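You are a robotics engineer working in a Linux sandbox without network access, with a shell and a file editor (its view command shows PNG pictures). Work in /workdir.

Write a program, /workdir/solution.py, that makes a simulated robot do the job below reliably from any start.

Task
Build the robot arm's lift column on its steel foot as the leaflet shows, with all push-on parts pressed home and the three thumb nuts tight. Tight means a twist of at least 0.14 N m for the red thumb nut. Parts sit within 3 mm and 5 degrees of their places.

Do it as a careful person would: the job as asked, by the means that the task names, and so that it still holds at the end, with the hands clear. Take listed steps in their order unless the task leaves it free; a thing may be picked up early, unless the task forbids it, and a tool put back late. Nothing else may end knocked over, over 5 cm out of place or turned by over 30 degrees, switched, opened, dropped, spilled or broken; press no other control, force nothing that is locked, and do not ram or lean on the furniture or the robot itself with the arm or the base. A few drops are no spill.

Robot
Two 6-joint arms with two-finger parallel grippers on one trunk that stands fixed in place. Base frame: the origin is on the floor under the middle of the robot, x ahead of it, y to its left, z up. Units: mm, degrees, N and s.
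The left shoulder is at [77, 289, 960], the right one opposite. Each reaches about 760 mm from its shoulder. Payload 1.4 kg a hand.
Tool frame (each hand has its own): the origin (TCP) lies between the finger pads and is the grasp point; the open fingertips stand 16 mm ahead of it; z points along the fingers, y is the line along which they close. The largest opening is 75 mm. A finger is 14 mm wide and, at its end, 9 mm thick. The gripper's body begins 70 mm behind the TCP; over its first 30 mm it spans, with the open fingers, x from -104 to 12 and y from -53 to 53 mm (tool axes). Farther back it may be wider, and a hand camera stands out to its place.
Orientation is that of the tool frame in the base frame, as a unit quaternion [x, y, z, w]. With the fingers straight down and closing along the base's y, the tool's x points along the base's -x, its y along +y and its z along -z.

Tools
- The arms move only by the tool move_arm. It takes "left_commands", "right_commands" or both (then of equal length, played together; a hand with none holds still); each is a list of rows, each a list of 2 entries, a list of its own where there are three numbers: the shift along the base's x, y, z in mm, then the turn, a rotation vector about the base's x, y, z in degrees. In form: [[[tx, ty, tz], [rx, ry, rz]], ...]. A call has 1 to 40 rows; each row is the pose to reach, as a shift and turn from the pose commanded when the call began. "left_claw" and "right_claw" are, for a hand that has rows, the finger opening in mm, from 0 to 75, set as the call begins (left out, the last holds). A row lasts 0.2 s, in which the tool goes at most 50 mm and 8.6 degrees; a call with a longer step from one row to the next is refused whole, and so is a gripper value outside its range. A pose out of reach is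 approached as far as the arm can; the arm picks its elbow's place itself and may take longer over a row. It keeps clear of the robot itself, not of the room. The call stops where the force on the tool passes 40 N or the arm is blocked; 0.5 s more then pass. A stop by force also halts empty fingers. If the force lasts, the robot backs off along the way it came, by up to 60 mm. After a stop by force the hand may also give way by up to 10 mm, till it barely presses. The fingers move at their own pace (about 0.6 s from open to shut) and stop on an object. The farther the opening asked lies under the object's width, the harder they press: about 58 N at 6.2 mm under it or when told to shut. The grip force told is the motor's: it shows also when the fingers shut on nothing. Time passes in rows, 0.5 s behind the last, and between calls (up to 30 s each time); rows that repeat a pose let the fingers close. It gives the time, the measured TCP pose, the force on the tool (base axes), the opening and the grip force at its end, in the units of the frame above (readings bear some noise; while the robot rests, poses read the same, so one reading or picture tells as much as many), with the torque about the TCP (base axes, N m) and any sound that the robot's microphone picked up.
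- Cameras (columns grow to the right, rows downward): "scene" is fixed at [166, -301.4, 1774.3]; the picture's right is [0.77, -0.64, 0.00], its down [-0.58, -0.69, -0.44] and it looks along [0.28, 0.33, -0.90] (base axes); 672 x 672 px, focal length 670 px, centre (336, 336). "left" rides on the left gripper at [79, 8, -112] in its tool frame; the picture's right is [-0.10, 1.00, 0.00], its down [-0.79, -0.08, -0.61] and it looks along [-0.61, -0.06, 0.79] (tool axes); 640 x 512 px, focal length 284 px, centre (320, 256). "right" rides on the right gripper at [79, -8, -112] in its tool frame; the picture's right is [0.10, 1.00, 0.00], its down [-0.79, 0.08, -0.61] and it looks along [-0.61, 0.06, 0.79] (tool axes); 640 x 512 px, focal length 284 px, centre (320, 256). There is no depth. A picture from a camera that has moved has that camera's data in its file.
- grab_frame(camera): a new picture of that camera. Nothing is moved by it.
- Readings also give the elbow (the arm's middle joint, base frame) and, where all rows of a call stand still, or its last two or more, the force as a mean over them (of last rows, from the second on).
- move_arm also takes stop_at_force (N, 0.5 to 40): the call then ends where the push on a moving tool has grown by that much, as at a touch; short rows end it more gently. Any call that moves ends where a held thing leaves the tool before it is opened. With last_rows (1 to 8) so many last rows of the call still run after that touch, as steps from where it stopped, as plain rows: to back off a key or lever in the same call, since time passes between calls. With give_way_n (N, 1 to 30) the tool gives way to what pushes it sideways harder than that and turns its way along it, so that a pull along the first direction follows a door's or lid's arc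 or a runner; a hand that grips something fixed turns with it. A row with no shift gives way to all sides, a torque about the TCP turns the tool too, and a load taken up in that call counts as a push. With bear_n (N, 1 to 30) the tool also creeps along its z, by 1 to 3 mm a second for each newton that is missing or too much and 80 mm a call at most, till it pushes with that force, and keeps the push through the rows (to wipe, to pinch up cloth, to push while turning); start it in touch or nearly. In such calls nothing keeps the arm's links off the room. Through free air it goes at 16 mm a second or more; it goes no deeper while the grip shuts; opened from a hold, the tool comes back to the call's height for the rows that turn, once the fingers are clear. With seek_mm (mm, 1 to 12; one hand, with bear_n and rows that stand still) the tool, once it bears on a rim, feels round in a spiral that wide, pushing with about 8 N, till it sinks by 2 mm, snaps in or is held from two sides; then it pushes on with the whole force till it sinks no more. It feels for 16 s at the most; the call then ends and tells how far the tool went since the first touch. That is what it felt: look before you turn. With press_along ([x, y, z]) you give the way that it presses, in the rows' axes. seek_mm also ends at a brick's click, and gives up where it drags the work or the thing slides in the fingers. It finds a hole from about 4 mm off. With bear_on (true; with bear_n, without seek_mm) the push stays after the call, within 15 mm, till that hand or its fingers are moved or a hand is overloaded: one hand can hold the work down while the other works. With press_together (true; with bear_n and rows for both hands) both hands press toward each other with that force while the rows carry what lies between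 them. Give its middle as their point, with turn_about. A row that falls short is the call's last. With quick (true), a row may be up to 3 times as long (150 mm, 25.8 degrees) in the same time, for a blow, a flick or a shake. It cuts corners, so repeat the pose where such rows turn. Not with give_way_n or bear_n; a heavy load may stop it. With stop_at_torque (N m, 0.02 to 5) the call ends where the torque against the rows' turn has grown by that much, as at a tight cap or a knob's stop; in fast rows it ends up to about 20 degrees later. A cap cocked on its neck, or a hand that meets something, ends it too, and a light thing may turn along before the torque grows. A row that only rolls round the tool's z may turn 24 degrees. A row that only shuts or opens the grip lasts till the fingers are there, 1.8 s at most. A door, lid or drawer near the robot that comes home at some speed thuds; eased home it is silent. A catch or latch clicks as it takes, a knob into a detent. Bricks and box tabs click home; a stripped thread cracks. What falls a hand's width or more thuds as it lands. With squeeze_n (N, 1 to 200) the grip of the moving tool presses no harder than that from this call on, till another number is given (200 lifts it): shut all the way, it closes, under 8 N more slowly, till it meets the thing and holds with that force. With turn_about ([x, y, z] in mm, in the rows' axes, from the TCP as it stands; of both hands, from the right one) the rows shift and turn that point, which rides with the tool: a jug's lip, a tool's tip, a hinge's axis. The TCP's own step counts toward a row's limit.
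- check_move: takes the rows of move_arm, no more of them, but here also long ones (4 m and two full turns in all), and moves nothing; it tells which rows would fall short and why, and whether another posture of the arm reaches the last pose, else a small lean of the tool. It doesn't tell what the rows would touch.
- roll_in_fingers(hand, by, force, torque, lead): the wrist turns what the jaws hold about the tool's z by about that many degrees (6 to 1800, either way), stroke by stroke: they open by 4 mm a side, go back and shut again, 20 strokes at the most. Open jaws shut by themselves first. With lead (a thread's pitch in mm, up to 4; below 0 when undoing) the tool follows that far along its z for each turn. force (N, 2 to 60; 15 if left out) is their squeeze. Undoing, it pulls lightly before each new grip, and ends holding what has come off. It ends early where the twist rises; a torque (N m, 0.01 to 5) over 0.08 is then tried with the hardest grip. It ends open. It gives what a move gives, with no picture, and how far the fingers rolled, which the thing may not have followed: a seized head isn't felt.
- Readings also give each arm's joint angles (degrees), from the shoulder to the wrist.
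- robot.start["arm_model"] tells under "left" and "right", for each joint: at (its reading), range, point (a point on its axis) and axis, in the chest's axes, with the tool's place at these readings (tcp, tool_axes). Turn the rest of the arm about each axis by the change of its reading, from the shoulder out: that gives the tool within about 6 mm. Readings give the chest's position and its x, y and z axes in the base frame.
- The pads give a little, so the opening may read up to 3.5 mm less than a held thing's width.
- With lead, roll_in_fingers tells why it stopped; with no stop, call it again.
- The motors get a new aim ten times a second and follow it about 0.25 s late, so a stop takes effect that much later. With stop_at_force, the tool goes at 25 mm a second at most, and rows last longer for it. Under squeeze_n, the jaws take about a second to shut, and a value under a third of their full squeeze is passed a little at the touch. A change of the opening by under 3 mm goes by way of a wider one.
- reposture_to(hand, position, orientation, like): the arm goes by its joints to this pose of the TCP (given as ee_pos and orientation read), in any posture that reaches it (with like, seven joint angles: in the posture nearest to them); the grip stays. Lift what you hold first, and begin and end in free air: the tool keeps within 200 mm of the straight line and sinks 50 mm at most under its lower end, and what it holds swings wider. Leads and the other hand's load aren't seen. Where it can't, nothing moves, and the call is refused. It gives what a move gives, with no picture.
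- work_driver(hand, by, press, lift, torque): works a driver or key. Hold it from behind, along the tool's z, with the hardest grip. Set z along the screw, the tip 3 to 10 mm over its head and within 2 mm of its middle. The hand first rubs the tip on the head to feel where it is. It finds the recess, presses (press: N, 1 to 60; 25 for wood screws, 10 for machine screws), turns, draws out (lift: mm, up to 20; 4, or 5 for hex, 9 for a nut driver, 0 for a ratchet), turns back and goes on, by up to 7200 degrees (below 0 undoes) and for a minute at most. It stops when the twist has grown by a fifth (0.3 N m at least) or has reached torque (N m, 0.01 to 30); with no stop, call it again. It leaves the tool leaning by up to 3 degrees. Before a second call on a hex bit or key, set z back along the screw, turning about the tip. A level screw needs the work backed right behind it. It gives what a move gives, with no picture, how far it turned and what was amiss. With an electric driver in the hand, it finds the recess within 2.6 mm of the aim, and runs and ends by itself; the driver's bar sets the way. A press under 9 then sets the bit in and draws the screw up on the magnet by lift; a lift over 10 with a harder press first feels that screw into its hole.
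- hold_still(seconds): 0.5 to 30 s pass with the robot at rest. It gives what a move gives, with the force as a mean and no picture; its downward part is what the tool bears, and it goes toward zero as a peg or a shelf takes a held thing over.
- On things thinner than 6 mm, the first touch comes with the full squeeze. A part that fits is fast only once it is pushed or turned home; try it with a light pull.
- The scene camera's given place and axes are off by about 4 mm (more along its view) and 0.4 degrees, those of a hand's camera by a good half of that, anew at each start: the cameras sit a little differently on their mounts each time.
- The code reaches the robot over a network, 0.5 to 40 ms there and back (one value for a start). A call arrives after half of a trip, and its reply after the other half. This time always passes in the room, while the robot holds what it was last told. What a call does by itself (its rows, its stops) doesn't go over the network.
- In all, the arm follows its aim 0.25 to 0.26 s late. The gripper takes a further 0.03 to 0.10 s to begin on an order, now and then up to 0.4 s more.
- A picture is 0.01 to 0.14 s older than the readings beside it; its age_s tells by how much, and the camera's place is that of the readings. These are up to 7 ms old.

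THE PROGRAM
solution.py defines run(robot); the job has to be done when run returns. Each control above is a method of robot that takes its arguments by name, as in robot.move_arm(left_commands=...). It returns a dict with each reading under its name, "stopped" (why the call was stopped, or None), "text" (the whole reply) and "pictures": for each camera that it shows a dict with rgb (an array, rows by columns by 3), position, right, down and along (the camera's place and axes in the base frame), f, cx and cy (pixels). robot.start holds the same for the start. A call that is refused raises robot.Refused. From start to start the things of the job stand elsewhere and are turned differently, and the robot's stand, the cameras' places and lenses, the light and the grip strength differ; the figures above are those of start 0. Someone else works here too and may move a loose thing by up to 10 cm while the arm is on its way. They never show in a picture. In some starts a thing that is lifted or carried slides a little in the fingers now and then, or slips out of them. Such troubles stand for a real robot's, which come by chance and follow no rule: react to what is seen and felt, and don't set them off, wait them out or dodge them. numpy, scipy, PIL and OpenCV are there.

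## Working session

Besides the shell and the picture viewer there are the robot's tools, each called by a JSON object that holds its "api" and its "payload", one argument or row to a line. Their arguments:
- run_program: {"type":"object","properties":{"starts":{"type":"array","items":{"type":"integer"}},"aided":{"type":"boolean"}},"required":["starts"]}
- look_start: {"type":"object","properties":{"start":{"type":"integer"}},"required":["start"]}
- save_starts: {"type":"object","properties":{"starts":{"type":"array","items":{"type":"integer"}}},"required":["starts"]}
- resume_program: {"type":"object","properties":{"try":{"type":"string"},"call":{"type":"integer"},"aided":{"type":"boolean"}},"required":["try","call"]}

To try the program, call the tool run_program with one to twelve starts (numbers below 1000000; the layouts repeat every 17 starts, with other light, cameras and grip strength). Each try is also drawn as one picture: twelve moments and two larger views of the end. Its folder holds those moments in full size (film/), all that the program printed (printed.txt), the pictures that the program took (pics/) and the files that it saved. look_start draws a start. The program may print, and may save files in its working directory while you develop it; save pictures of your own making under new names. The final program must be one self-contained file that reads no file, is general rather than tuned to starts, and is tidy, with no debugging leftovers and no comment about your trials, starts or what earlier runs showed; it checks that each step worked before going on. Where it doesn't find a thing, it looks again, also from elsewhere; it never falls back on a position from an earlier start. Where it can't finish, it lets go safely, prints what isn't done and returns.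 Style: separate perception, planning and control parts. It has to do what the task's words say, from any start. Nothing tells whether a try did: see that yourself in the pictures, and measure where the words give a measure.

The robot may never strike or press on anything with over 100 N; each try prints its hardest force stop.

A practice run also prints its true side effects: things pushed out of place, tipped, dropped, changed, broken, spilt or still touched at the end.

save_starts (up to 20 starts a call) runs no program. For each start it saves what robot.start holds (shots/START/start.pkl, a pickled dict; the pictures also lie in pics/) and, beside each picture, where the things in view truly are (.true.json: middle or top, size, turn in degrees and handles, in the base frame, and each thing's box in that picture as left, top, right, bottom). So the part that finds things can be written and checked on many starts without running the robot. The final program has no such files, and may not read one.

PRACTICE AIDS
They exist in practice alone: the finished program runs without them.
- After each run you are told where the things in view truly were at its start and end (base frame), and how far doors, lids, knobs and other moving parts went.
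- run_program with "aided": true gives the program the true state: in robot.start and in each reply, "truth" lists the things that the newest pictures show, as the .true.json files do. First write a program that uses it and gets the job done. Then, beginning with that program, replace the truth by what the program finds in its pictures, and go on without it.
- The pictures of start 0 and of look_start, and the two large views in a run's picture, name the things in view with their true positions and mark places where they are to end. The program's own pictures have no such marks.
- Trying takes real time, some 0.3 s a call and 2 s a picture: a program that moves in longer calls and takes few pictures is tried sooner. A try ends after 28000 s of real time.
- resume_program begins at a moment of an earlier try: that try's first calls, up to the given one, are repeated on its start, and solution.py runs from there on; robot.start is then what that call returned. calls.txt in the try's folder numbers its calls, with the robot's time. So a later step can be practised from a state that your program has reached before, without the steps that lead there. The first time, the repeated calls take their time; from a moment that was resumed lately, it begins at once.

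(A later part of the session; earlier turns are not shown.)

```bash
cd /workdir; cat src/43_find* src/50_terrain*
```

```text
# ======================================================================================
# Perception: finding things, and calibrating the arms by them
# ======================================================================================

@dataclass(eq=False)
class Thing:
    """Something that lies on the table. For a round one, the yaw of its pose means nothing."""
    kind: Kind
    pose: np.ndarray
    quality: float = 1
    relays: int = 0
    seen: list = field(default_factory=list)


SURE, LIKELY = 0.76, 0.45


def colour_scores(view, kind, T, guesses, others=()):
    """How far the picture has a kind's colours on it and not round it, at each of the guessed poses."""
    def shares(colour, spots):
        spots = spots[view.shows(apply(T, spots), [(kind.shape, T, -1.0), *others])]
        return view.lookup(view.colours[colour], view.project(spots, guesses)) / 255

    on = [share.mean(1) for share in map(shares, kind.spots, kind.spots.values()) if share.size] or [np.zeros(len(guesses))]
    around = shares(next(iter(kind.spots)), kind.halo)
    return (np.mean(on, 0) + np.min(on, 0)) / 2 * (1 - 0.6 * around.sum(1) / max(around.shape[1], 4))


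def search(view, kind, T, shifts, yaws=(0,), others=()):
    """Of the poses made from T by these base-frame shifts and own yaws, the likeliest, with its score."""
    best = (-1, T)
    for yaw in yaws:
        turned = T @ hinge(2, yaw)
        guesses = pose(shifts) @ turned
        scores = (edge_scores(view, alone(kind.shape), turned, guesses, others, 120)
                  + 0.6 * colour_scores(view, kind, turned, guesses, others))
        best = max(best, (scores.max(), guesses[scores.argmax()]), key=lambda pair: pair[0])
    return best


def locate(view, kind, T, reach, turn_reach=0, others=()):
    """Fits a thing that lies within reach of T, turned by up to turn_reach. The fit's quality
    counts edges and colours alike."""
    pixel = np.linalg.norm(view.camera[:3, 3] - T[:3, 3]) / view.focal
    turn_reach = min(turn_reach, 180 / kind.symmetry) if kind.symmetry else 0
    for step in (max(2.5 * pixel, kind.radius / 12), 1.2 * pixel)[int(reach < 12 * pixel and turn_reach < 20):]:
        turn_step = np.clip(2 * np.degrees(step / kind.radius), 2, 15)
        steps = np.arange(-int(reach / step), int(reach / step) + 1) * step
        yaws = np.arange(-int(turn_reach / turn_step), int(turn_reach / turn_step) + 1) * turn_step
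        T = search(view, kind, T, grid(steps, steps, [0]), yaws, others)[1]
        reach, turn_reach = 1.5 * step, turn_step * bool(kind.symmetry)
    level = hinge(2, yaw_of(T), (*T[:2, 3], TABLE + kind.rest))
    spread = [4, 4, 0.5 + kind.lean / 8, kind.lean, kind.lean, 6 if kind.symmetry else 1e-3]
    result = fit([view], alone(kind.shape), T, spread, level, others, (3, 2, 2, 1.5))
    colour = colour_scores(view, kind, result.pose, result.pose[None], others)[0]
    return result._replace(quality=np.sqrt(result.quality * colour))


def showing(views, kind, T, others=()):
    """The views that show most of a thing, the best first."""
    points = apply(T, kind.shape.points[::len(kind.shape.points) // 30 + 1])
    views = [view for view in views if view.shows(points, others).mean() > 0.75]
    return sorted(views, key=lambda view: view.coarseness(T))


SWEEP_CORNER, SWEEP_SIZE, SWEEP_CELL = np.array([140, -540]), (380, 540), 2.0
SWEEP_PLACES = (SWEEP_CORNER + grid(*map(np.arange, SWEEP_SIZE)) * SWEEP_CELL).reshape(*SWEEP_SIZE, 2)


def top_down(views, colour, height):
    """A map of how far the views agree on a colour at this height above the table."""
    plane = np.array([[0, SWEEP_CELL, SWEEP_CORNER[0]], [SWEEP_CELL, 0, SWEEP_CORNER[1]], [0, 0, TABLE + height], [0, 0, 1]])
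    total, cover = np.zeros((2, *SWEEP_SIZE), np.float32)
    for view in views:
        lens = np.array([[view.focal, 0, view.centre[0]], [0, view.focal, view.centre[1]], [0, 0, 1]])
        mapping, eye = lens @ inv(view.camera)[:3] @ plane, view.camera[:3, 3]
        depth = mapping[2, 0] * np.arange(SWEEP_SIZE[1]) + mapping[2, 1] * np.arange(SWEEP_SIZE[0])[:, None] + mapping[2, 2]
        has, clear = (cv2.warpPerspective(image, mapping, SWEEP_SIZE[::-1], flags=cv2.INTER_LINEAR | cv2.WARP_INVERSE_MAP)
                      for image in (view.colours[colour], view.clear))
        shadow = eye[0] + (PLATFORM_EDGE - eye[0]) * (eye[2] - TABLE) / max(eye[2] - PLATFORM_TOP, 1)
        weight = clear / 255 * (depth > 30) * (SWEEP_PLACES[..., 0] > shadow) * (300 / depth.clip(200)) ** 3
        total += weight * has / 255
        cover += weight
    return total / (cover + 0.05)


def find_mat(views):
    """The corners (least and greatest x and y) of the work mat."""
    green = cv2.morphologyEx(np.uint8(top_down(views, "green", 0) > 0.4), cv2.MORPH_OPEN, np.ones((5, 5)))
    _, labels, stats, _ = cv2.connectedComponentsWithStats(green)
    places = SWEEP_PLACES[labels == 1 + stats[1:, cv2.CC_STAT_AREA].argmax()]
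    return np.percentile(places, (0.1, 99.9), axis=0)


def find_surroundings(views, mat):
    """The leaflet that leans at the back of the mat, and the space beyond the mat, as bodies."""
    width = int(LEAFLET_WIDTH / SWEEP_CELL)
    green = top_down(views, "green", 0)
    paper, front = cv2.blur(top_down(views, "grey", 0) - green, (width, 11)), cv2.blur(green, (width, 5))
    edge = SWEEP_PLACES[np.unravel_index((np.roll(paper, -5, 0) + np.roll(front, 3, 0)).argmax(), SWEEP_SIZE)]
    (_, right), (far, left) = mat
    beyond = [box(max(far, edge[0] + 110) + 15, 1200, -900, 900, 0, 900)]
    for distance, height in ((55, 50), (125, 240)):
        beyond += [box(150, 1200, -900, right - distance, 0, height), box(150, 1200, left + distance, 900, 0, height)]
    return [(LEAFLET, pose([*edge, TABLE])), (Shape(prisms=beyond), pose((0, 0, TABLE)))]


def colour_peaks(views, kind, count, allowed=1):
    """The places on the table where the views best agree on a patch of a kind's colours."""
    heat = 0
    for colour, spots in kind.spots.items():
        if colour != "not red":
            share = top_down(views, colour, kind.rest + spots[:, 2].max()) * np.float32(allowed)
            size = max(0.8 * np.linalg.norm(spots[:, :2], axis=1).mean(), 7) / SWEEP_CELL
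            share = cv2.GaussianBlur(share, (0, 0), size)
            xx, yy, xy = (cv2.Sobel(share, -1, *order, scale=size ** 2 / 4) for order in ((2, 0), (0, 2), (1, 1)))
            heat += (-(xx + yy) / 2 - np.hypot((xx - yy) / 2, xy)) * (np.float32(allowed) > 0)
    cells = np.argwhere((heat == cv2.dilate(heat, np.ones((13, 13)))) & (heat > 0.01))
    return [pose([*SWEEP_PLACES[tuple(cell)], TABLE + kind.rest]) for cell in cells[np.argsort(-heat[tuple(cells.T)])[:count]]]


def plug_scores(views, T, others):
    """For each quarter turn of the motor at T, how likely the views make it that its plug is there."""
    scores = []
    for turned in T @ hinge(2, np.arange(4) * 90):
        points, shares = apply(turned, MOTOR_PLUG), [(0.4, 2)]
        for view in views:
            seen = view.project(points[view.shows(points, [(MOTOR.shape, turned, -0.3), *others])])
            shares += [(share / 255, view.coarseness(T) ** -2) for share in view.lookup(view.colours["grey"], seen)]
        scores.append(np.average(np.array(shares)[:, 0], weights=np.array(shares)[:, 1]))
    return np.array(scores)


def recognise(views, kind, T, others):
    """A thing of this kind near T, as the views that show it best have it; or None."""
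    thing, qualities, views = Thing(kind, T), [], showing(views, kind, T, others)
    for view in views[:4]:
        result = locate(view, kind, thing.pose, *((10, 8) if thing.seen else (8 + kind.radius / 3, 180)), others)
        if kind in (CARRIAGE, PLATE) and not thing.seen and LIKELY - 0.1 < result.quality < 0.8:
            turned = [locate(view, kind, result.pose @ hinge(2, yaw), 12, 8, others) for yaw in (90, 180, 270)]
            result = max(result, *turned, key=lambda other: other.quality)
        qualities.append(result.quality)
        if result.quality > LIKELY:
            thing.pose = thing.pose if thing.seen else result.pose
            thing.seen.append((view, result.pose))
        if len(qualities) > 1 and (max(qualities) < LIKELY - 0.1 or sorted(qualities)[-2] > SURE):
            break
    if not thing.seen:
        return None
    thing.quality = np.mean(sorted(qualities + [LIKELY])[-2:])
    if kind is MOTOR:
        scores = plug_scores(views, thing.pose, others)
        quarter = hinge(2, 90 * scores.argmax())
        thing.pose, thing.seen = thing.pose @ quarter, [(view, T @ quarter) for view, T in thing.seen]
        thing.quality = min(thing.quality, LIKELY + 0.05 + np.ptp(np.sort(scores)[-2:]) * 0.7)
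    return thing


def beside(mat, places):
    return np.linalg.norm(places - places.clip(*mat), axis=-1)


def open_ground(known, mat):
    """A map of how likely each place of the table is to hold a thing that isn't known yet."""
    return (Terrain(known).levels[3][cell_of(SWEEP_PLACES)] < TABLE + 3) * np.clip(1.3 - beside(mat, SWEEP_PLACES) / 60, 0.2, 1)


def detect(views, wanted, known, mat):
    """Finds things on the table, given how many of each kind are wanted and the bodies that are known."""
    others, finds = [(shape, T, 1.0) for shape, T in known + [(PLATFORM, np.eye(4))]], []
    ground, allowed = Terrain(known), open_ground(known, mat)
    for kind in sorted(wanted, key=lambda kind: "not green" in kind.spots):
        for thing in (thing for thing in finds if "not green" in kind.spots and thing.quality > SURE):
            allowed[np.linalg.norm(SWEEP_PLACES - thing.pose[:2, 3], axis=2) < 0.8 * thing.kind.radius + 6] = 0
        for T in colour_peaks(views, kind, wanted[kind] + (4 if len(wanted) > 3 else 9), allowed):
            if sum(thing.quality > SURE and thing.kind is kind for thing in finds) < wanted[kind] + (kind is NUT):
                thing = recognise(views, kind, T, others)
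                if thing and ground.room(apply(raised(thing.pose, 9), kind.shape.surface * [0.8, 0.8, 0])[None], 0)[0] >= 0:
                    finds.append(thing)
    for bearing in [thing for thing in finds if thing.kind is BEARING and thing.quality > 0.55]:
        finds = [thing for thing in finds if thing.kind is not NUT or np.linalg.norm(gap(thing.pose, bearing.pose)[:2]) > 10]
    finds.sort(key=lambda thing: -thing.quality)
    places = np.array([thing.pose[:2, 3] for thing in finds]).reshape(-1, 2)
    slots = [kind for kind, count in wanted.items() for _ in range(count)]
    merit, choice = np.zeros((len(slots), len(finds))), {}
    for thing, place in zip(finds, places):
        first = np.argmax(np.linalg.norm(places - place, axis=1) < max(17, 0.8 * thing.kind.radius))
        for slot in (slot for slot, kind in enumerate(slots) if kind is thing.kind and (slot, first) not in choice):
            merit[slot, first], choice[slot, first] = thing.quality - LIKELY - 0.25 * (beside(mat, place) > 30), thing
    detect.finds = finds  #dev
    return [choice[pair] for pair in zip(*linear_sum_assignment(merit.clip(0), maximize=True)) if merit[pair] > 0]


def match_foot(view, T, angle, bodies=alone(FOOT)):
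    """Fits the foot, with what is built on it, in a view whose pose may be off by so many degrees."""
    start = swing_search(view, bodies, T, angle)
    return fit([view], bodies, start, [30, 30, 30, 10, 10, 10], reaches=(8, 6, 4, 4, 3, 2, 2, 1.5))


def spot_foot(view):
    """The best fit of the foot anywhere in a view."""
    fits = []
    for T in colour_peaks([view], STAND, 3):
        steps = np.arange(-48, 49, 6)
        score, T = search(view, STAND, T, grid(steps, steps, [0]), np.arange(0, 180, 6))
        if score > 0.4:
            fits += [match_foot(view, T @ hinge(2, yaw), 2) for yaw in (0, 90, 180, 270)]
    return max(fits, key=lambda result: result.quality * (result.edges > 200), default=None)


def sight(view, thing, seen):
    """Notes where a view shows a thing, for the calibration."""
    marks = np.array([(0, 0, min(0.7 * thing.kind.height, 25))])
    if thing.kind is STAND:
        marks = np.vstack([grid((-80, 0, 80), (-65, 75), [7]), on_rods(75), on_rods(180)])
    pixels = view.project(marks, seen)
    view.sightings.append((thing, marks[view.inside(pixels)], pixels[view.inside(pixels)]))


def calibrate(arms, views):
    """Fits the errors of both arms, and the places of the things, to all sightings."""
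    things = list({thing: 0 for view in views for thing, *_ in view.sightings})
    n, shifts = len(ARM_ERROR_SPREAD), pose(np.eye(3)[:2] * 0.1)
    stiffness = 1 / np.r_[ARM_ERROR_SPREAD, ARM_ERROR_SPREAD, np.tile([30, 30, 10], len(things))] ** 2
    for tolerance in (30, 5, 2, 1.5):
        normal = np.diag(stiffness)
        pull = -stiffness * np.r_[arms[0].errors, arms[1].errors, np.zeros(3 * len(things))]
        for view in (view for view in views if view.sightings):
            errors = view.arm.errors + 0.1 * np.eye(n + 1, n)
            cameras = view.arm.true_pose(view.joints, view.play, errors) @ view.arm.mount(errors)
            rows, misses, noise = [], [], []
            for thing, marks, pixels in view.sightings:
                moved = np.array([*(shifts @ thing.pose), thing.pose @ hinge(2, 0.1)])
                seen = apply(np.vstack([inv(cameras[-1]) @ moved, inv(cameras) @ thing.pose]), marks)
                seen = (seen[..., :2] / seen[..., 2:] * view.focal + view.centre).reshape(len(seen), -1)
                slopes, row = (seen[:-1] - seen[-1]).T / 0.1, np.zeros((pixels.size, len(stiffness)))
                row[:, 2 * n + 3 * things.index(thing):][:, :3] = slopes[:, :3]
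                row[:, n * arms.index(view.arm):][:, :n] = slopes[:, 3:]
                rows.append(row)
                misses.append(pixels.ravel() - seen[-1])
                noise += [0.3 * (1 + (misses[-1] ** 2).mean() / tolerance ** 2) ** 2] * pixels.size
            rows = np.vstack(rows)
            wobble = rows[:, n * arms.index(view.arm):][:, :6] * 0.08
            weighted = np.linalg.solve(np.diag(noise) + wobble @ wobble.T, rows).T
            normal += weighted @ rows
            pull += weighted @ np.concatenate(misses)
        step = np.linalg.solve(normal, pull)
        for arm, change in zip(arms, step[:2 * n].reshape(2, n)):
            arm.errors = arm.errors + change
        for thing, (x, y, yaw) in zip(things, step[2 * n:].reshape(-1, 3)):
            thing.pose = pose((x, y, 0)) @ thing.pose @ hinge(2, yaw)
    for view in views:
        view.arm.place_view(view)
# ======================================================================================
# Planning: free space and paths
# ======================================================================================

CELL = 2.0
MAP_CORNER, MAP_SIZE = np.array([-100, -800]), (520, 800)
MARGINS = np.array([0, 2, 4, 6, 9, 13, 18, 24])
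ROOMY = 18


def cell_of(points):
    x, y = (((points[..., k] - MAP_CORNER[k]) / CELL + 0.5).astype(np.int32).clip(0, MAP_SIZE[k] - 1) for k in (0, 1))
    return x * MAP_SIZE[1] + y


class Terrain:
    """Height maps of bodies, given as (shape, pose), and of further points, grown by each of the margins."""

    def __init__(self, bodies, points=np.zeros((0, 3))):
        height = np.full(MAP_SIZE, TABLE, np.float32)
        for shape, T in [(PLATFORM_ZONE, np.eye(4)), *bodies]:
            for solid in shape.pieces:
                corners = apply(T, solid)
                outline = cv2.convexHull(np.round((corners[:, :2] - MAP_CORNER) / CELL * 8).astype(np.int32)[:, ::-1].copy())
                covered = cv2.fillConvexPoly(np.zeros(MAP_SIZE, np.uint8), outline, 1, shift=3) > 0
                height[covered] = np.maximum(height[covered], corners[:, 2].max())
        if len(points):
            tops = np.zeros(MAP_SIZE, np.float32)
            np.maximum.at(tops.ravel(), cell_of(points), points[:, 2].astype(np.float32))
            height = np.maximum(height, cv2.dilate(tops, np.ones((15, 15), np.uint8)))
        self.levels = []
        for margin in MARGINS:
            r = int(np.ceil(margin / CELL))
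            near = np.hypot(*np.mgrid[-r:r + 1, -r:r + 1]) <= margin / CELL + 0.3
            self.levels.append(cv2.dilate(height, near.astype(np.uint8)).ravel())

    def room(self, points, overhead):
        """For each set of points (n, p, 3), the greatest margin that they keep (-1: they collide).
        overhead is the share of the margin that each point must also keep upward."""
        cells, z = cell_of(points), points[..., 2]
        overhead = np.broadcast_to(overhead, z.shape)
        room = np.full(len(points), MARGINS[-1])
        owner = np.broadcast_to(np.arange(len(points))[:, None], z.shape)
        for level, margin, less in zip(self.levels[::-1], MARGINS[::-1], [*MARGINS[-2::-1], -1]):
            hit = z - overhead * margin < level[cells]
            cells, z, overhead, owner = cells[hit], z[hit], overhead[hit], owner[hit]
            room[owner] = less
        return room


def arm_room(terrain, side, q, opening, load=None, at_work=False):
    """The margin that an arm keeps at each of the postures q, with load (points, tool frame) in
    its hand. At work, the finger tips may come right down to what lies under them."""
    q = np.reshape(q, (-1, 6))
    hand = hand_points(side, round(opening))[::1 if at_work else 3]
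    load = np.zeros((0, 3)) if load is None else load
    overhead = np.ones(len(hand) + len(load) + len(WRIST_POINTS) + len(FOREARM_POINTS))
    if at_work:
        overhead[:len(hand) + len(load)] = np.r_[np.clip(-hand[:, 2] / 60, 0, 0.7), np.zeros(len(load))]
    return np.concatenate([terrain.room(arm_points(side, batch, np.vstack([hand, load])), overhead)
                           for batch in np.array_split(q, len(q) // 40 + 1)])


JOINT_TRAVEL = np.array([9.0, 9, 7, 4.5, 3.5, 2.5])


def joint_line(a, b, step=14.0):
    n = int(np.linalg.norm((b - a) * JOINT_TRAVEL) / step) + 1
    return a + np.arange(1, n + 1)[:, None] / n * (b - a)


def find_path(terrain, arm, start, goal, opening, load=None):
    """Postures that lead from start to goal through free air, or None."""
    side, ends = arm.side, np.array([start, goal])
    end_room = arm_room(terrain, side, ends, opening, load)

    def free(q):
        away = np.linalg.norm((q[:, None] - ends) * JOINT_TRAVEL, axis=2)
        needed = np.minimum((end_room * 0.6 + 0.12 * (away - 30).clip(0)).min(1), ROOMY)
        return arm_room(terrain, side, q, opening, load) >= needed

    def joined(a, b):
        way = joint_line(a, b)
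        return free(way[len(way) // 2::6]).all() and free(way).all()

    if joined(start, goal):
        return joint_line(start, goal)
    chance = np.random.default_rng(0)
    trees = [[[start]], [[goal]]]
    for attempt in range(60):
        around = ends[0] + chance.uniform(0, 1, (12, 1)) ** 2 * (ends[1] - ends[0]) if attempt % 2 else \
            ends[1] + chance.uniform(0, 1, (12, 1)) ** 2 * (ends[0] - ends[1])
        places = forward(side, around + chance.normal(0, 4 + attempt / 2, (12, 6)))
        vias, slack = arm.solve(raised(places, chance.uniform(0, 200, 12)))
        vias = vias[slack > 0]
        for via in vias[free(vias)] if len(vias) else ():
            routes = []
            for tree in trees:
                nearest = sorted(tree, key=lambda route: np.linalg.norm((route[-1] - via) * JOINT_TRAVEL))[:2]
                route = next((route + [via] for route in [tree[0], *nearest][:len(tree)] if joined(route[-1], via)), None)
                if route:
                    tree.append(route)
                    routes.append(route)
            if len(routes) == 2:
                route = routes[0] + routes[1][-2::-1]
                return np.vstack([joint_line(a, b) for a, b in zip(route, route[1:])])
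    return None


def way_out(terrain, arm, T, opening, widest, load=None):
    """Postures on a straight line from the tool pose T out to where there is room to travel
    with the widest opening."""
    start = arm.solve(T[None])[0]
    if arm_room(terrain, arm.side, start, widest, load)[0] >= ROOMY:
        return start
    side = np.cross([0, 0, 1], T[:3, 1])
    best = (-np.inf, start)
    for back, across, up in ((0, 0, 1), (0.4, 0, 1), (1, 0, 1), (1, 0, 0.3), (-0.5, 0, 1), (-1, 0, 0.4),
                             (0.4, 0.5, 1), (0.4, -0.5, 1), (1, 0.5, 0.5), (1, -0.5, 0.5)):
        direction = back * side + across * T[:3, 1] + [0, 0, up]
        lengths = np.arange(0, 200, 7.0)
        q, slack = arm.solve(pose(lengths[:, None] * direction / np.linalg.norm(direction)) @ T)
        q = q[:max(1, np.argmax(np.r_[slack, -1] < 0.5))]
        open_air = arm_room(terrain, arm.side, q, widest, load)
        q = q[:np.argmax(open_air.clip(None, ROOMY)) + 1]
        room = arm_room(terrain, arm.side, q, opening, load, at_work=True)
        squeezed = (np.maximum.accumulate(room) - room)[room < 9].sum() + 6 * (room[1:] < 0).sum()
        merit = min(open_air.max(), ROOMY) - 1.5 * squeezed - 0.15 * len(q) - 0.5 * (room < 6).sum()
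        if merit > best[0]:
            best = (merit, q)
        if up == 1 and merit > ROOMY - 2.5:
            break
    return best[1]
```

```bash
cd /workdir; cat src/55_grasps* src/58_vantage* src/70_arm* src/75_hands*
```

```text
# ======================================================================================
# Planning: grasps
# ======================================================================================

TILTS = (-30, -26, -21, -18, -15, -10, -5, 0, 8, 16, 24, 32, 39, 45, 51, 56, 60)
LIFT = 32.0
HOVER = 12.0
PICK_SPARE, RELEASE_SPARE = 18.0, 9.0
BEST_MERIT, RELAY_COST = 17.0, 5.0


# hold: the tool's pose in the part's frame; pick_turn: the turn of that frame that makes it so on
# the table; goal: the part's pose where it is let go; drop: how far that is above its seat.
Plan = namedtuple("Plan", "merit arm grip tilt hold pick_turn goal drop")


def hold_pose(grip, heading, tilt):
    """The tool's pose in a part's frame, for a grip."""
    T = tool_at((0, 0, 0), heading, tilt)
    pad, *tips = apply(T, [(0, 0, 10), (-6.4, 0, 16), (5.6, 0, 16)])
    return pose(np.subtract(grip.point, [*pad[:2], min(tip[2] for tip in tips)])) @ T


def pick_opening(grip):
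    return min(grip.width + PICK_SPARE, OPEN)


def awkwardness(grip, tilt):
    return grip.drawback + 0.06 * abs(tilt)


def turns_of(kind):
    """The turns about its axis that leave a part looking the same."""
    return np.arange(0, 360, 360 / (kind.symmetry or 30))


def rate(terrain, arm, tools, rises, opening):
    """How good each tool pose is for working there and at these heights above it (below 0: not at all)."""
    q, slack = arm.solve(raised(tools[:, None], np.asarray(rises, float)))
    slack, merit = slack.min(1), np.full(len(tools), -99.0)
    for k in np.flatnonzero(slack > 2):
        room = arm_room(terrain, arm.side, q[k, 0], opening, at_work=True)[0]
        if room >= 2:
            room = min(room, arm_room(terrain, arm.side, q[k, 1:], opening, at_work=True).min())
        if room >= 2:
            merit[k] = 20 - 30 / min(room, 13) - 16 / min(slack[k], 16) - 0.012 * np.abs(q[k, 0, 4:]).sum()
    return merit


def holds_of(kind):
    for grip in kind.grips:
        for heading, tilt in product(grip.headings or (0,), TILTS):
            yield grip, tilt, hold_pose(grip, heading, tilt)


def best_pick(terrain, arm, thing, grip, hold):
    """The best way to take a thing with a given hold: its merit and the turn of the thing's frame."""
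    turns = turns_of(thing.kind)
    merit = rate(terrain, arm, thing.pose @ hinge(2, turns) @ hold, (0, 15, LIFT + 8), pick_opening(grip))
    return merit.max(), turns[merit.argmax()]


def best_place(terrain, arm, kind, seat, grip, hold):
    """The best way to bring a part to its seat with a given hold: its merit, the part's pose
    there, and how far above that it has to be let go."""
    seats = seat @ hinge(2, turns_of(kind))
    top = kind.entry + HOVER + 3
    best = (-99, seat, 0)
    for drop in kind.drops:
        rises = np.linspace(drop, top, int((top - drop) / 25) + 2)
        merit = rate(terrain, arm, seats @ hold, rises, grip.width + RELEASE_SPARE) - 0.06 * drop
        if merit.max() > best[0]:
            best = (merit.max(), seats[merit.argmax()], drop)
        if merit.max() > 12:
            break
    return best


def plan_transfer(bench, arms, things, seat):
    """The best plan that brings one of these like things to the seat, or to a place on the table
    from where a second plan can. Returns the plan, the thing and whether it leads to the seat."""
    kind, terrain = things[0].kind, bench.terrain()
    places = []
    for arm, (grip, tilt, hold) in product(arms, holds_of(kind)):
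        merit, goal, drop = best_place(terrain, arm, kind, seat, grip, hold)
        if merit > 0:
            places.append(Plan(merit - awkwardness(grip, tilt), arm, grip, tilt, hold, 0, goal, drop))
    places.sort(key=lambda plan: -plan.merit)
    best = (Plan(0, *[None] * 7), None, True)
    for thing in things:
        terrain = bench.terrain(without=thing)
        for plan in places:
            if plan.merit + BEST_MERIT <= best[0].merit:
                break
            merit, pick_turn = best_pick(terrain, plan.arm, thing, plan.grip, plan.hold)
            if merit > 0 and plan.merit + merit > best[0].merit:
                best = (plan._replace(merit=plan.merit + merit, pick_turn=pick_turn), thing, True)
    for thing in things:
        if places and best[0].merit < places[0].merit + BEST_MERIT - RELAY_COST * (1 + 3 * thing.relays):
            relay = plan_relay(bench, arms, thing, places)
            if relay and relay.merit > best[0].merit:
                best = (relay, thing, False)
    return best


def plan_relay(bench, arms, thing, places):
    """A plan that sets a thing down where one of the plans in places can take it, or None."""
    kind, terrain = thing.kind, bench.terrain(without=thing)
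    spots = bench.free_spots(thing)
    lying = (pose(spots)[:, None] @ hinge(2, np.arange(0, 360, 20))).reshape(-1, 4, 4)
    way = np.linalg.norm(lying[:, :2, 3] - thing.pose[:2, 3], axis=1)
    picks = []
    for arm, (grip, tilt, hold) in product(arms, holds_of(kind)):
        merit, pick_turn = best_pick(terrain, arm, thing, grip, hold)
        if merit > 0:
            picks.append(Plan(merit - awkwardness(grip, tilt), arm, grip, tilt, hold, pick_turn, None, 0))
    picks.sort(key=lambda plan: -plan.merit)
    turns, best = hinge(2, turns_of(kind)), None
    for second in places[:8]:
        slack = second.arm.solve(raised((lying @ second.hold)[:, None], np.array([0, LIFT + 8])))[1].min(1)
        near = [k for k in np.argsort(way - 25 * slack.clip(None, 14))[:150] if slack[k] > 6]
        ratings = rate(terrain, second.arm, lying[near] @ second.hold, (0, 15, LIFT + 8), pick_opening(second.grip))
        for k in np.argsort(-ratings.round(), kind="stable")[:10]:
            for first in picks[:25] if ratings[k] > 8 else ():
                bound = second.merit + min(ratings[k], first.merit) - RELAY_COST
                if best and bound <= best.merit + 0.5:
                    break
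                goals = lying[near[k]] @ turns
                merit = rate(terrain, first.arm, goals @ first.hold, (0, 15, LIFT + 8), pick_opening(first.grip))
                total = min(bound, second.merit + merit.max() - RELAY_COST)
                if merit.max() > 0 and (not best or total > best.merit):
                    best = first._replace(merit=total, goal=goals[merit.argmax()])
    return best
# ======================================================================================
# Planning: where to look from
# ======================================================================================

def viewpoint(arm, target, azimuth, elevation, distance, above=12, aside=0):
    """Tool poses whose camera looks at target along azimuth and elevation (downward), and has it
    about so many degrees above and aside of the picture's middle."""
    T = tool_at((0, 0, 0), azimuth + aside, 52 - elevation + above)
    sight = (hinge(2, azimuth) @ hinge(1, elevation))[..., :3, 0]
    return pose(target - np.asarray(distance)[..., None] * sight - T[..., :3, :3] @ arm.mount()[:3, 3], T[..., :3, :3])


def bearing_from(arm, place):
    way = np.subtract(place[:2], shoulder(arm.side)[:2])
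    return np.degrees(np.arctan2(way[1], way[0]))


def overlook(terrain, arm, target, nearest=170, swing=0):
    """The tool pose that gives a near and steep view of target, looking about so many degrees
    aside of the way from the shoulder; or None."""
    options = grid(np.arange(-60, 61, 20), (85, 75, 63, 52, 42, 32), nearest * 1.13 ** np.arange(9), (5, 15, 25))
    turned, elevation, distance, above = options.T
    tools = viewpoint(arm, target, bearing_from(arm, target) + swing + turned, elevation, distance, above)
    cost = distance / np.sin(np.radians(elevation)) * (1 + abs(turned) / 400 + abs(above - 25) / 100)
    q, slack = arm.solve(tools)
    order = [k for k in np.argsort(cost) if slack[k] > 5]
    for batch in np.array_split(order, len(order) // 20 + 1) if order else ():
        roomy = arm_room(terrain, arm.side, q[batch], OPEN) > ROOMY
        if roomy.any():
            return tools[batch[roomy.argmax()]]
    return None


def vantage(terrain, arm, kind, part, blockers, eye):
    """The tool pose from which an arm's camera best tells how far from eye a part is, or None."""
    target = apply(part, [(0, 0, min(kind.height / 2, 12))])[0]
    depth = (target - eye) / np.linalg.norm(target - eye)
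    options = grid(np.arange(-160, 161, 20), (14, 28, 44, 60), (170, 210, 260, 330), (0, 20), (-24, 0, 24))
    tools = viewpoint(arm, target, *options.T)
    q, slack = arm.solve(tools)
    options, tools, q = options[slack > 5], tools[slack > 5], q[slack > 5]
    roomy = arm_room(terrain, arm.side, q, OPEN) >= ROOMY if len(q) else []
    best, tried = (0, None), set()
    for option, T in sorted(zip(options[roomy].tolist(), tools[roomy]), key=lambda pair: (pair[0][2], abs(pair[0][4]))):
        if tuple(option[:2]) not in tried:
            tried.add(tuple(option[:2]))
            view = View(arm.robot.start["pictures"][arm.name], T @ arm.mount(), [(hand_shape(OPEN), T, 3)])
            points, _, normals = view.outline(alone(kind.shape), part, blockers)
            pull = view.leverage(part, points, normals)[:, :3] @ part[:3, :3].T @ depth
            merit = pull @ pull / (len(pull) + 60)
            if merit > best[0] and len(pull) > 12:
                best = (merit, T)
    log("vantage", best[0], len(tried))  #dev
    return best[1]
# ======================================================================================
# Control: the arms
# ======================================================================================

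class Trouble(Exception):
    """A step didn't go as planned; it may be tried again."""


class Arm:
    """One arm. The robot reads and takes poses as its motors have them; this class converts
    between those and true poses by the calibrated errors."""

    def __init__(self, robot, name):
        self.robot, self.name, self.side = robot, name, SIDES[name]
        self.errors = np.zeros(len(ARM_ERROR_SPREAD))
        self.reply = robot.start
        self.aim = self.read_pose
        self.play = 0
        self.load = None
        self.sounds = []
        picture = robot.start["pictures"][name]
        self.read_mounts = [inv(self.read_pose) @ camera_pose(picture)]
        self.seen_mount = fit_mount(picture, self.read_mounts[0], round(self.opening))[0]

    def reading(self, what):
        return np.array(self.reply[f"{self.name}_{what}"])

    @property
    def read_pose(self):
        return pose(self.reading("ee_pos"), Rotation.from_quat(self.reading("orientation")).as_matrix())

    @property
    def opening(self):
        return float(self.reading("grip_width"))

    @property
    def pose(self):
        return self.true_pose(inverse(self.side, self.read_pose)[0], self.play, self.errors)

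    @property
    def posture(self):
        return inverse(self.side, self.pose)[0]

    @property
    def cargo(self):
        """Points all over what the hand holds, tool frame."""
        return None if self.load is None else apply(self.load[1], self.load[0].surface)

    def mount(self, errors=None):
        return nudge(self.seen_mount, (self.errors if errors is None else errors)[..., 12:])

    def base_error(self, errors):
        base = pose(shoulder(self.side))
        return nudge(base, errors[..., 6:12]) @ inv(base)

    def true_pose(self, motors, play, errors):
        links = motors + errors[..., :6] + sag(self.side, motors) - [BASE_PLAY * play, 0, 0, 0, 0, 0]
        return self.base_error(errors) @ forward(self.side, links)

    def motors_for(self, T):
        links, slack = inverse(self.side, inv(self.base_error(self.errors)) @ T)
        motors = links - self.errors[:6] - sag(self.side, links)
        return motors, np.minimum(slack + 5, inverse(self.side, forward(self.side, motors))[1])

    def solve(self, T):
        """The postures for true poses, as the planner sees them, and the slack left at each."""
        q, slack = inverse(self.side, T)
        return q, np.minimum(slack + 1.5, self.motors_for(T)[1])

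    def take(self, reply):
        """Notes the reply to a call. Tells why the call was cut short, if it was."""
        self.reply = reply
        self.sounds += [str(reply["heard"])] if reply.get("heard") else []
        short = [str(value) for key, value in reply.items() if "out of reach" in key]
        if reply["stopped"] or short:
            self.aim = self.read_pose
            return reply["stopped"] or short[0]
        return None

    def send(self, aims, claw=None, **options):
        """Runs through poses as the motors have them."""
        if claw is not None:
            options[f"{self.name}_claw"] = float(np.clip(claw, 0, OPEN))
        while len(aims):
            turns = turn_vector(aims[:40, :3, :3] @ self.aim[:3, :3].T)
            n = max(1, np.argmax(np.r_[np.linalg.norm(turns, axis=1), 180] > 165))
            rows = np.stack([aims[:n, :3, 3] - self.aim[:3, 3], turns[:n]], 1)
            self.aim, aims = aims[n - 1], aims[n:]
            cut = self.take(self.robot.move_arm(**{f"{self.name}_commands": rows.round(3).tolist()}, **options))
            if cut:
                return cut
        return None

    def run(self, poses, pace=35.0, **options):
        """Follows true poses at up to pace mm a row, easing in and out."""
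        motors = self.motors_for(poses)[0]
        held = inverse(self.side, self.read_pose)[0][0] - BASE_PLAY * self.play
        for row in motors:
            if abs(row[0] - held) > 0.1:
                self.play, held = np.sign(row[0] - held), row[0]
            row[0] += BASE_PLAY * self.play
        return self.drive(motors, pace, **options)

    def drive(self, motors, pace, **options):
        """Follows angles of the motors."""
        motors = np.vstack([inverse(self.side, self.aim)[0], motors.clip(*JOINT_RANGE.T)])
        poses = forward(self.side, motors)
        shifts = np.linalg.norm(np.diff(poses[:, :3, 3], axis=0), axis=1)
        turns = np.linalg.norm(turn_vector(poses[1:, :3, :3] @ np.swapaxes(poses[:-1, :3, :3], 1, 2)), axis=1)
        rows = np.r_[0, np.cumsum(np.maximum(shifts, 5 * turns) / pace + 1e-6)]
        n = int(rows[-1]) + 1
        marks = (np.arange(1, n + 1) if n < 3 else np.r_[np.arange(0.5, n), n]) / n * rows[-1]
        return self.send(forward(self.side, np.stack([np.interp(marks, rows, q) for q in motors.T], 1)), **options)

    def trim(self):
        """In free air, moves the noted aim toward the reading, so that the next move makes up for the sag."""
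        lag = gap(self.aim, self.read_pose)
        self.aim = nudge(self.aim, lag * np.interp(np.linalg.norm(lag[:3]), (1, 4), (0.5, 1)))

    def slide(self, T, pace=12.0, **options):
        """Goes straight through free air to the true pose T."""
        cut = self.run(line(self.pose, T), pace, **options)
        self.trim()
        return cut

    def settle(self, T, within=1.0):
        """Goes to T, and makes up for what the soft joints fell short of it."""
        for _ in range(3):
            self.slide(T, 6)
            error = gap(self.pose, T)
            if np.linalg.norm(error[:3]) < within and np.linalg.norm(error[3:]) < 0.7:
                break

    def bear(self, T, force, **options):
        """From a touch at T, pushes straight down with so many newtons."""
        motors = self.motors_for(T)[0] + [BASE_PLAY * self.play, 0, 0, 0, 0, 0]
        return self.drive(motors + overdrive(self.side, motors, (0, 0, -force)), 8, **options)

    def jaws(self, opening, **options):
        self.send(self.aim[None], opening, **options)

    def look(self):
        picture = self.robot.grab_frame(camera=self.name)["pictures"][self.name]
        view = View(picture, camera_pose(picture))
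        view.arm, view.opening, view.play, view.read_camera = self, round(self.opening), self.play, view.camera
        if len(self.read_mounts) < 8:
            self.read_mounts.append(inv(self.read_pose) @ view.camera)
        return self.place_view(view)

    def place_view(self, view):
        """Sets a view's pose by the present calibration."""
        first = self.read_mounts[0]
        read_mount = nudge(first, np.mean([gap(first, other) for other in self.read_mounts], 0))
        view.joints = inverse(self.side, view.read_camera @ inv(read_mount))[0]
        view.set_tool(self.true_pose(view.joints, view.play, self.errors))
        return view
class Hands:
    """Both arms at the bench: moves that keep clear of what is on it, and of each other."""

    def __init__(self, robot, arms, bench):
        self.robot, self.arms, self.bench = robot, arms, bench

    def partner(self, arm):
        return self.arms[arm is self.arms[0]]

    def terrain(self, arm, without=None):
        other = self.partner(arm)
        hand = hand_points(other.side, round(other.opening))[::3]
        hand = hand if other.load is None else np.vstack([hand, other.cargo])
        return self.bench.terrain(without, arm_points(other.side, other.posture, hand))

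    def travel(self, arm, T, opening=None):
        """Takes the tool to T, and sets the opening on the way."""
        terrain, first = self.terrain(arm), arm.opening
        opening = None if opening is None or abs(opening - first) < 1 else opening
        last = first if opening is None else opening
        widest = max(first, last)
        out = way_out(terrain, arm, arm.pose, first, widest, arm.cargo)
        back = way_out(terrain, arm, T, last, widest, arm.cargo)[::-1]
        between = find_path(terrain, arm, out[-1], back[0], widest, arm.cargo)
        if between is None:
            raise Trouble("no free way")
        legs = [(out, 18), (between, 30 if arm.load else 38), (back, 16)]
        for part, claw in [(legs, None)] if opening is None else [(legs[:1], None), (legs[1:2], opening), (legs[2:], None)]:
            postures = np.vstack([leg for leg, _ in part])
            if len(postures) > 1 or claw is not None:
                pace = np.concatenate([np.full(len(leg), pace) for leg, pace in part])
                cut = arm.run(forward(arm.side, postures), pace, claw=claw)
                arm.trim()
                if cut and np.linalg.norm(gap(arm.pose, forward(arm.side, postures[-1]))[:3]) > 15:
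                    raise Trouble(f"the {arm.name} arm was stopped: {cut}")

    def park(self, arm):
        T = tool_at((270, 470 * arm.side, 1020), 39 * arm.side, 10)
        if np.linalg.norm(arm.pose[:3, 3] - T[:3, 3]) > 30:
            self.travel(arm, T, None if arm.load else OPEN)

    def observe(self, arm, kind, part):
        """Brings the other arm to where it best sees a part; returns that arm, or None."""
        other = self.partner(arm)
        blockers = self.bench.blockers() + [(hand_shape(round(arm.opening), arm.side), arm.pose, 1.0)]
        T = vantage(self.terrain(other), other, kind, part, blockers, (arm.pose @ arm.mount())[:3, 3])
        with suppress(Trouble):
            if T is not None:
                self.travel(other, T)
                return other
        return None
```

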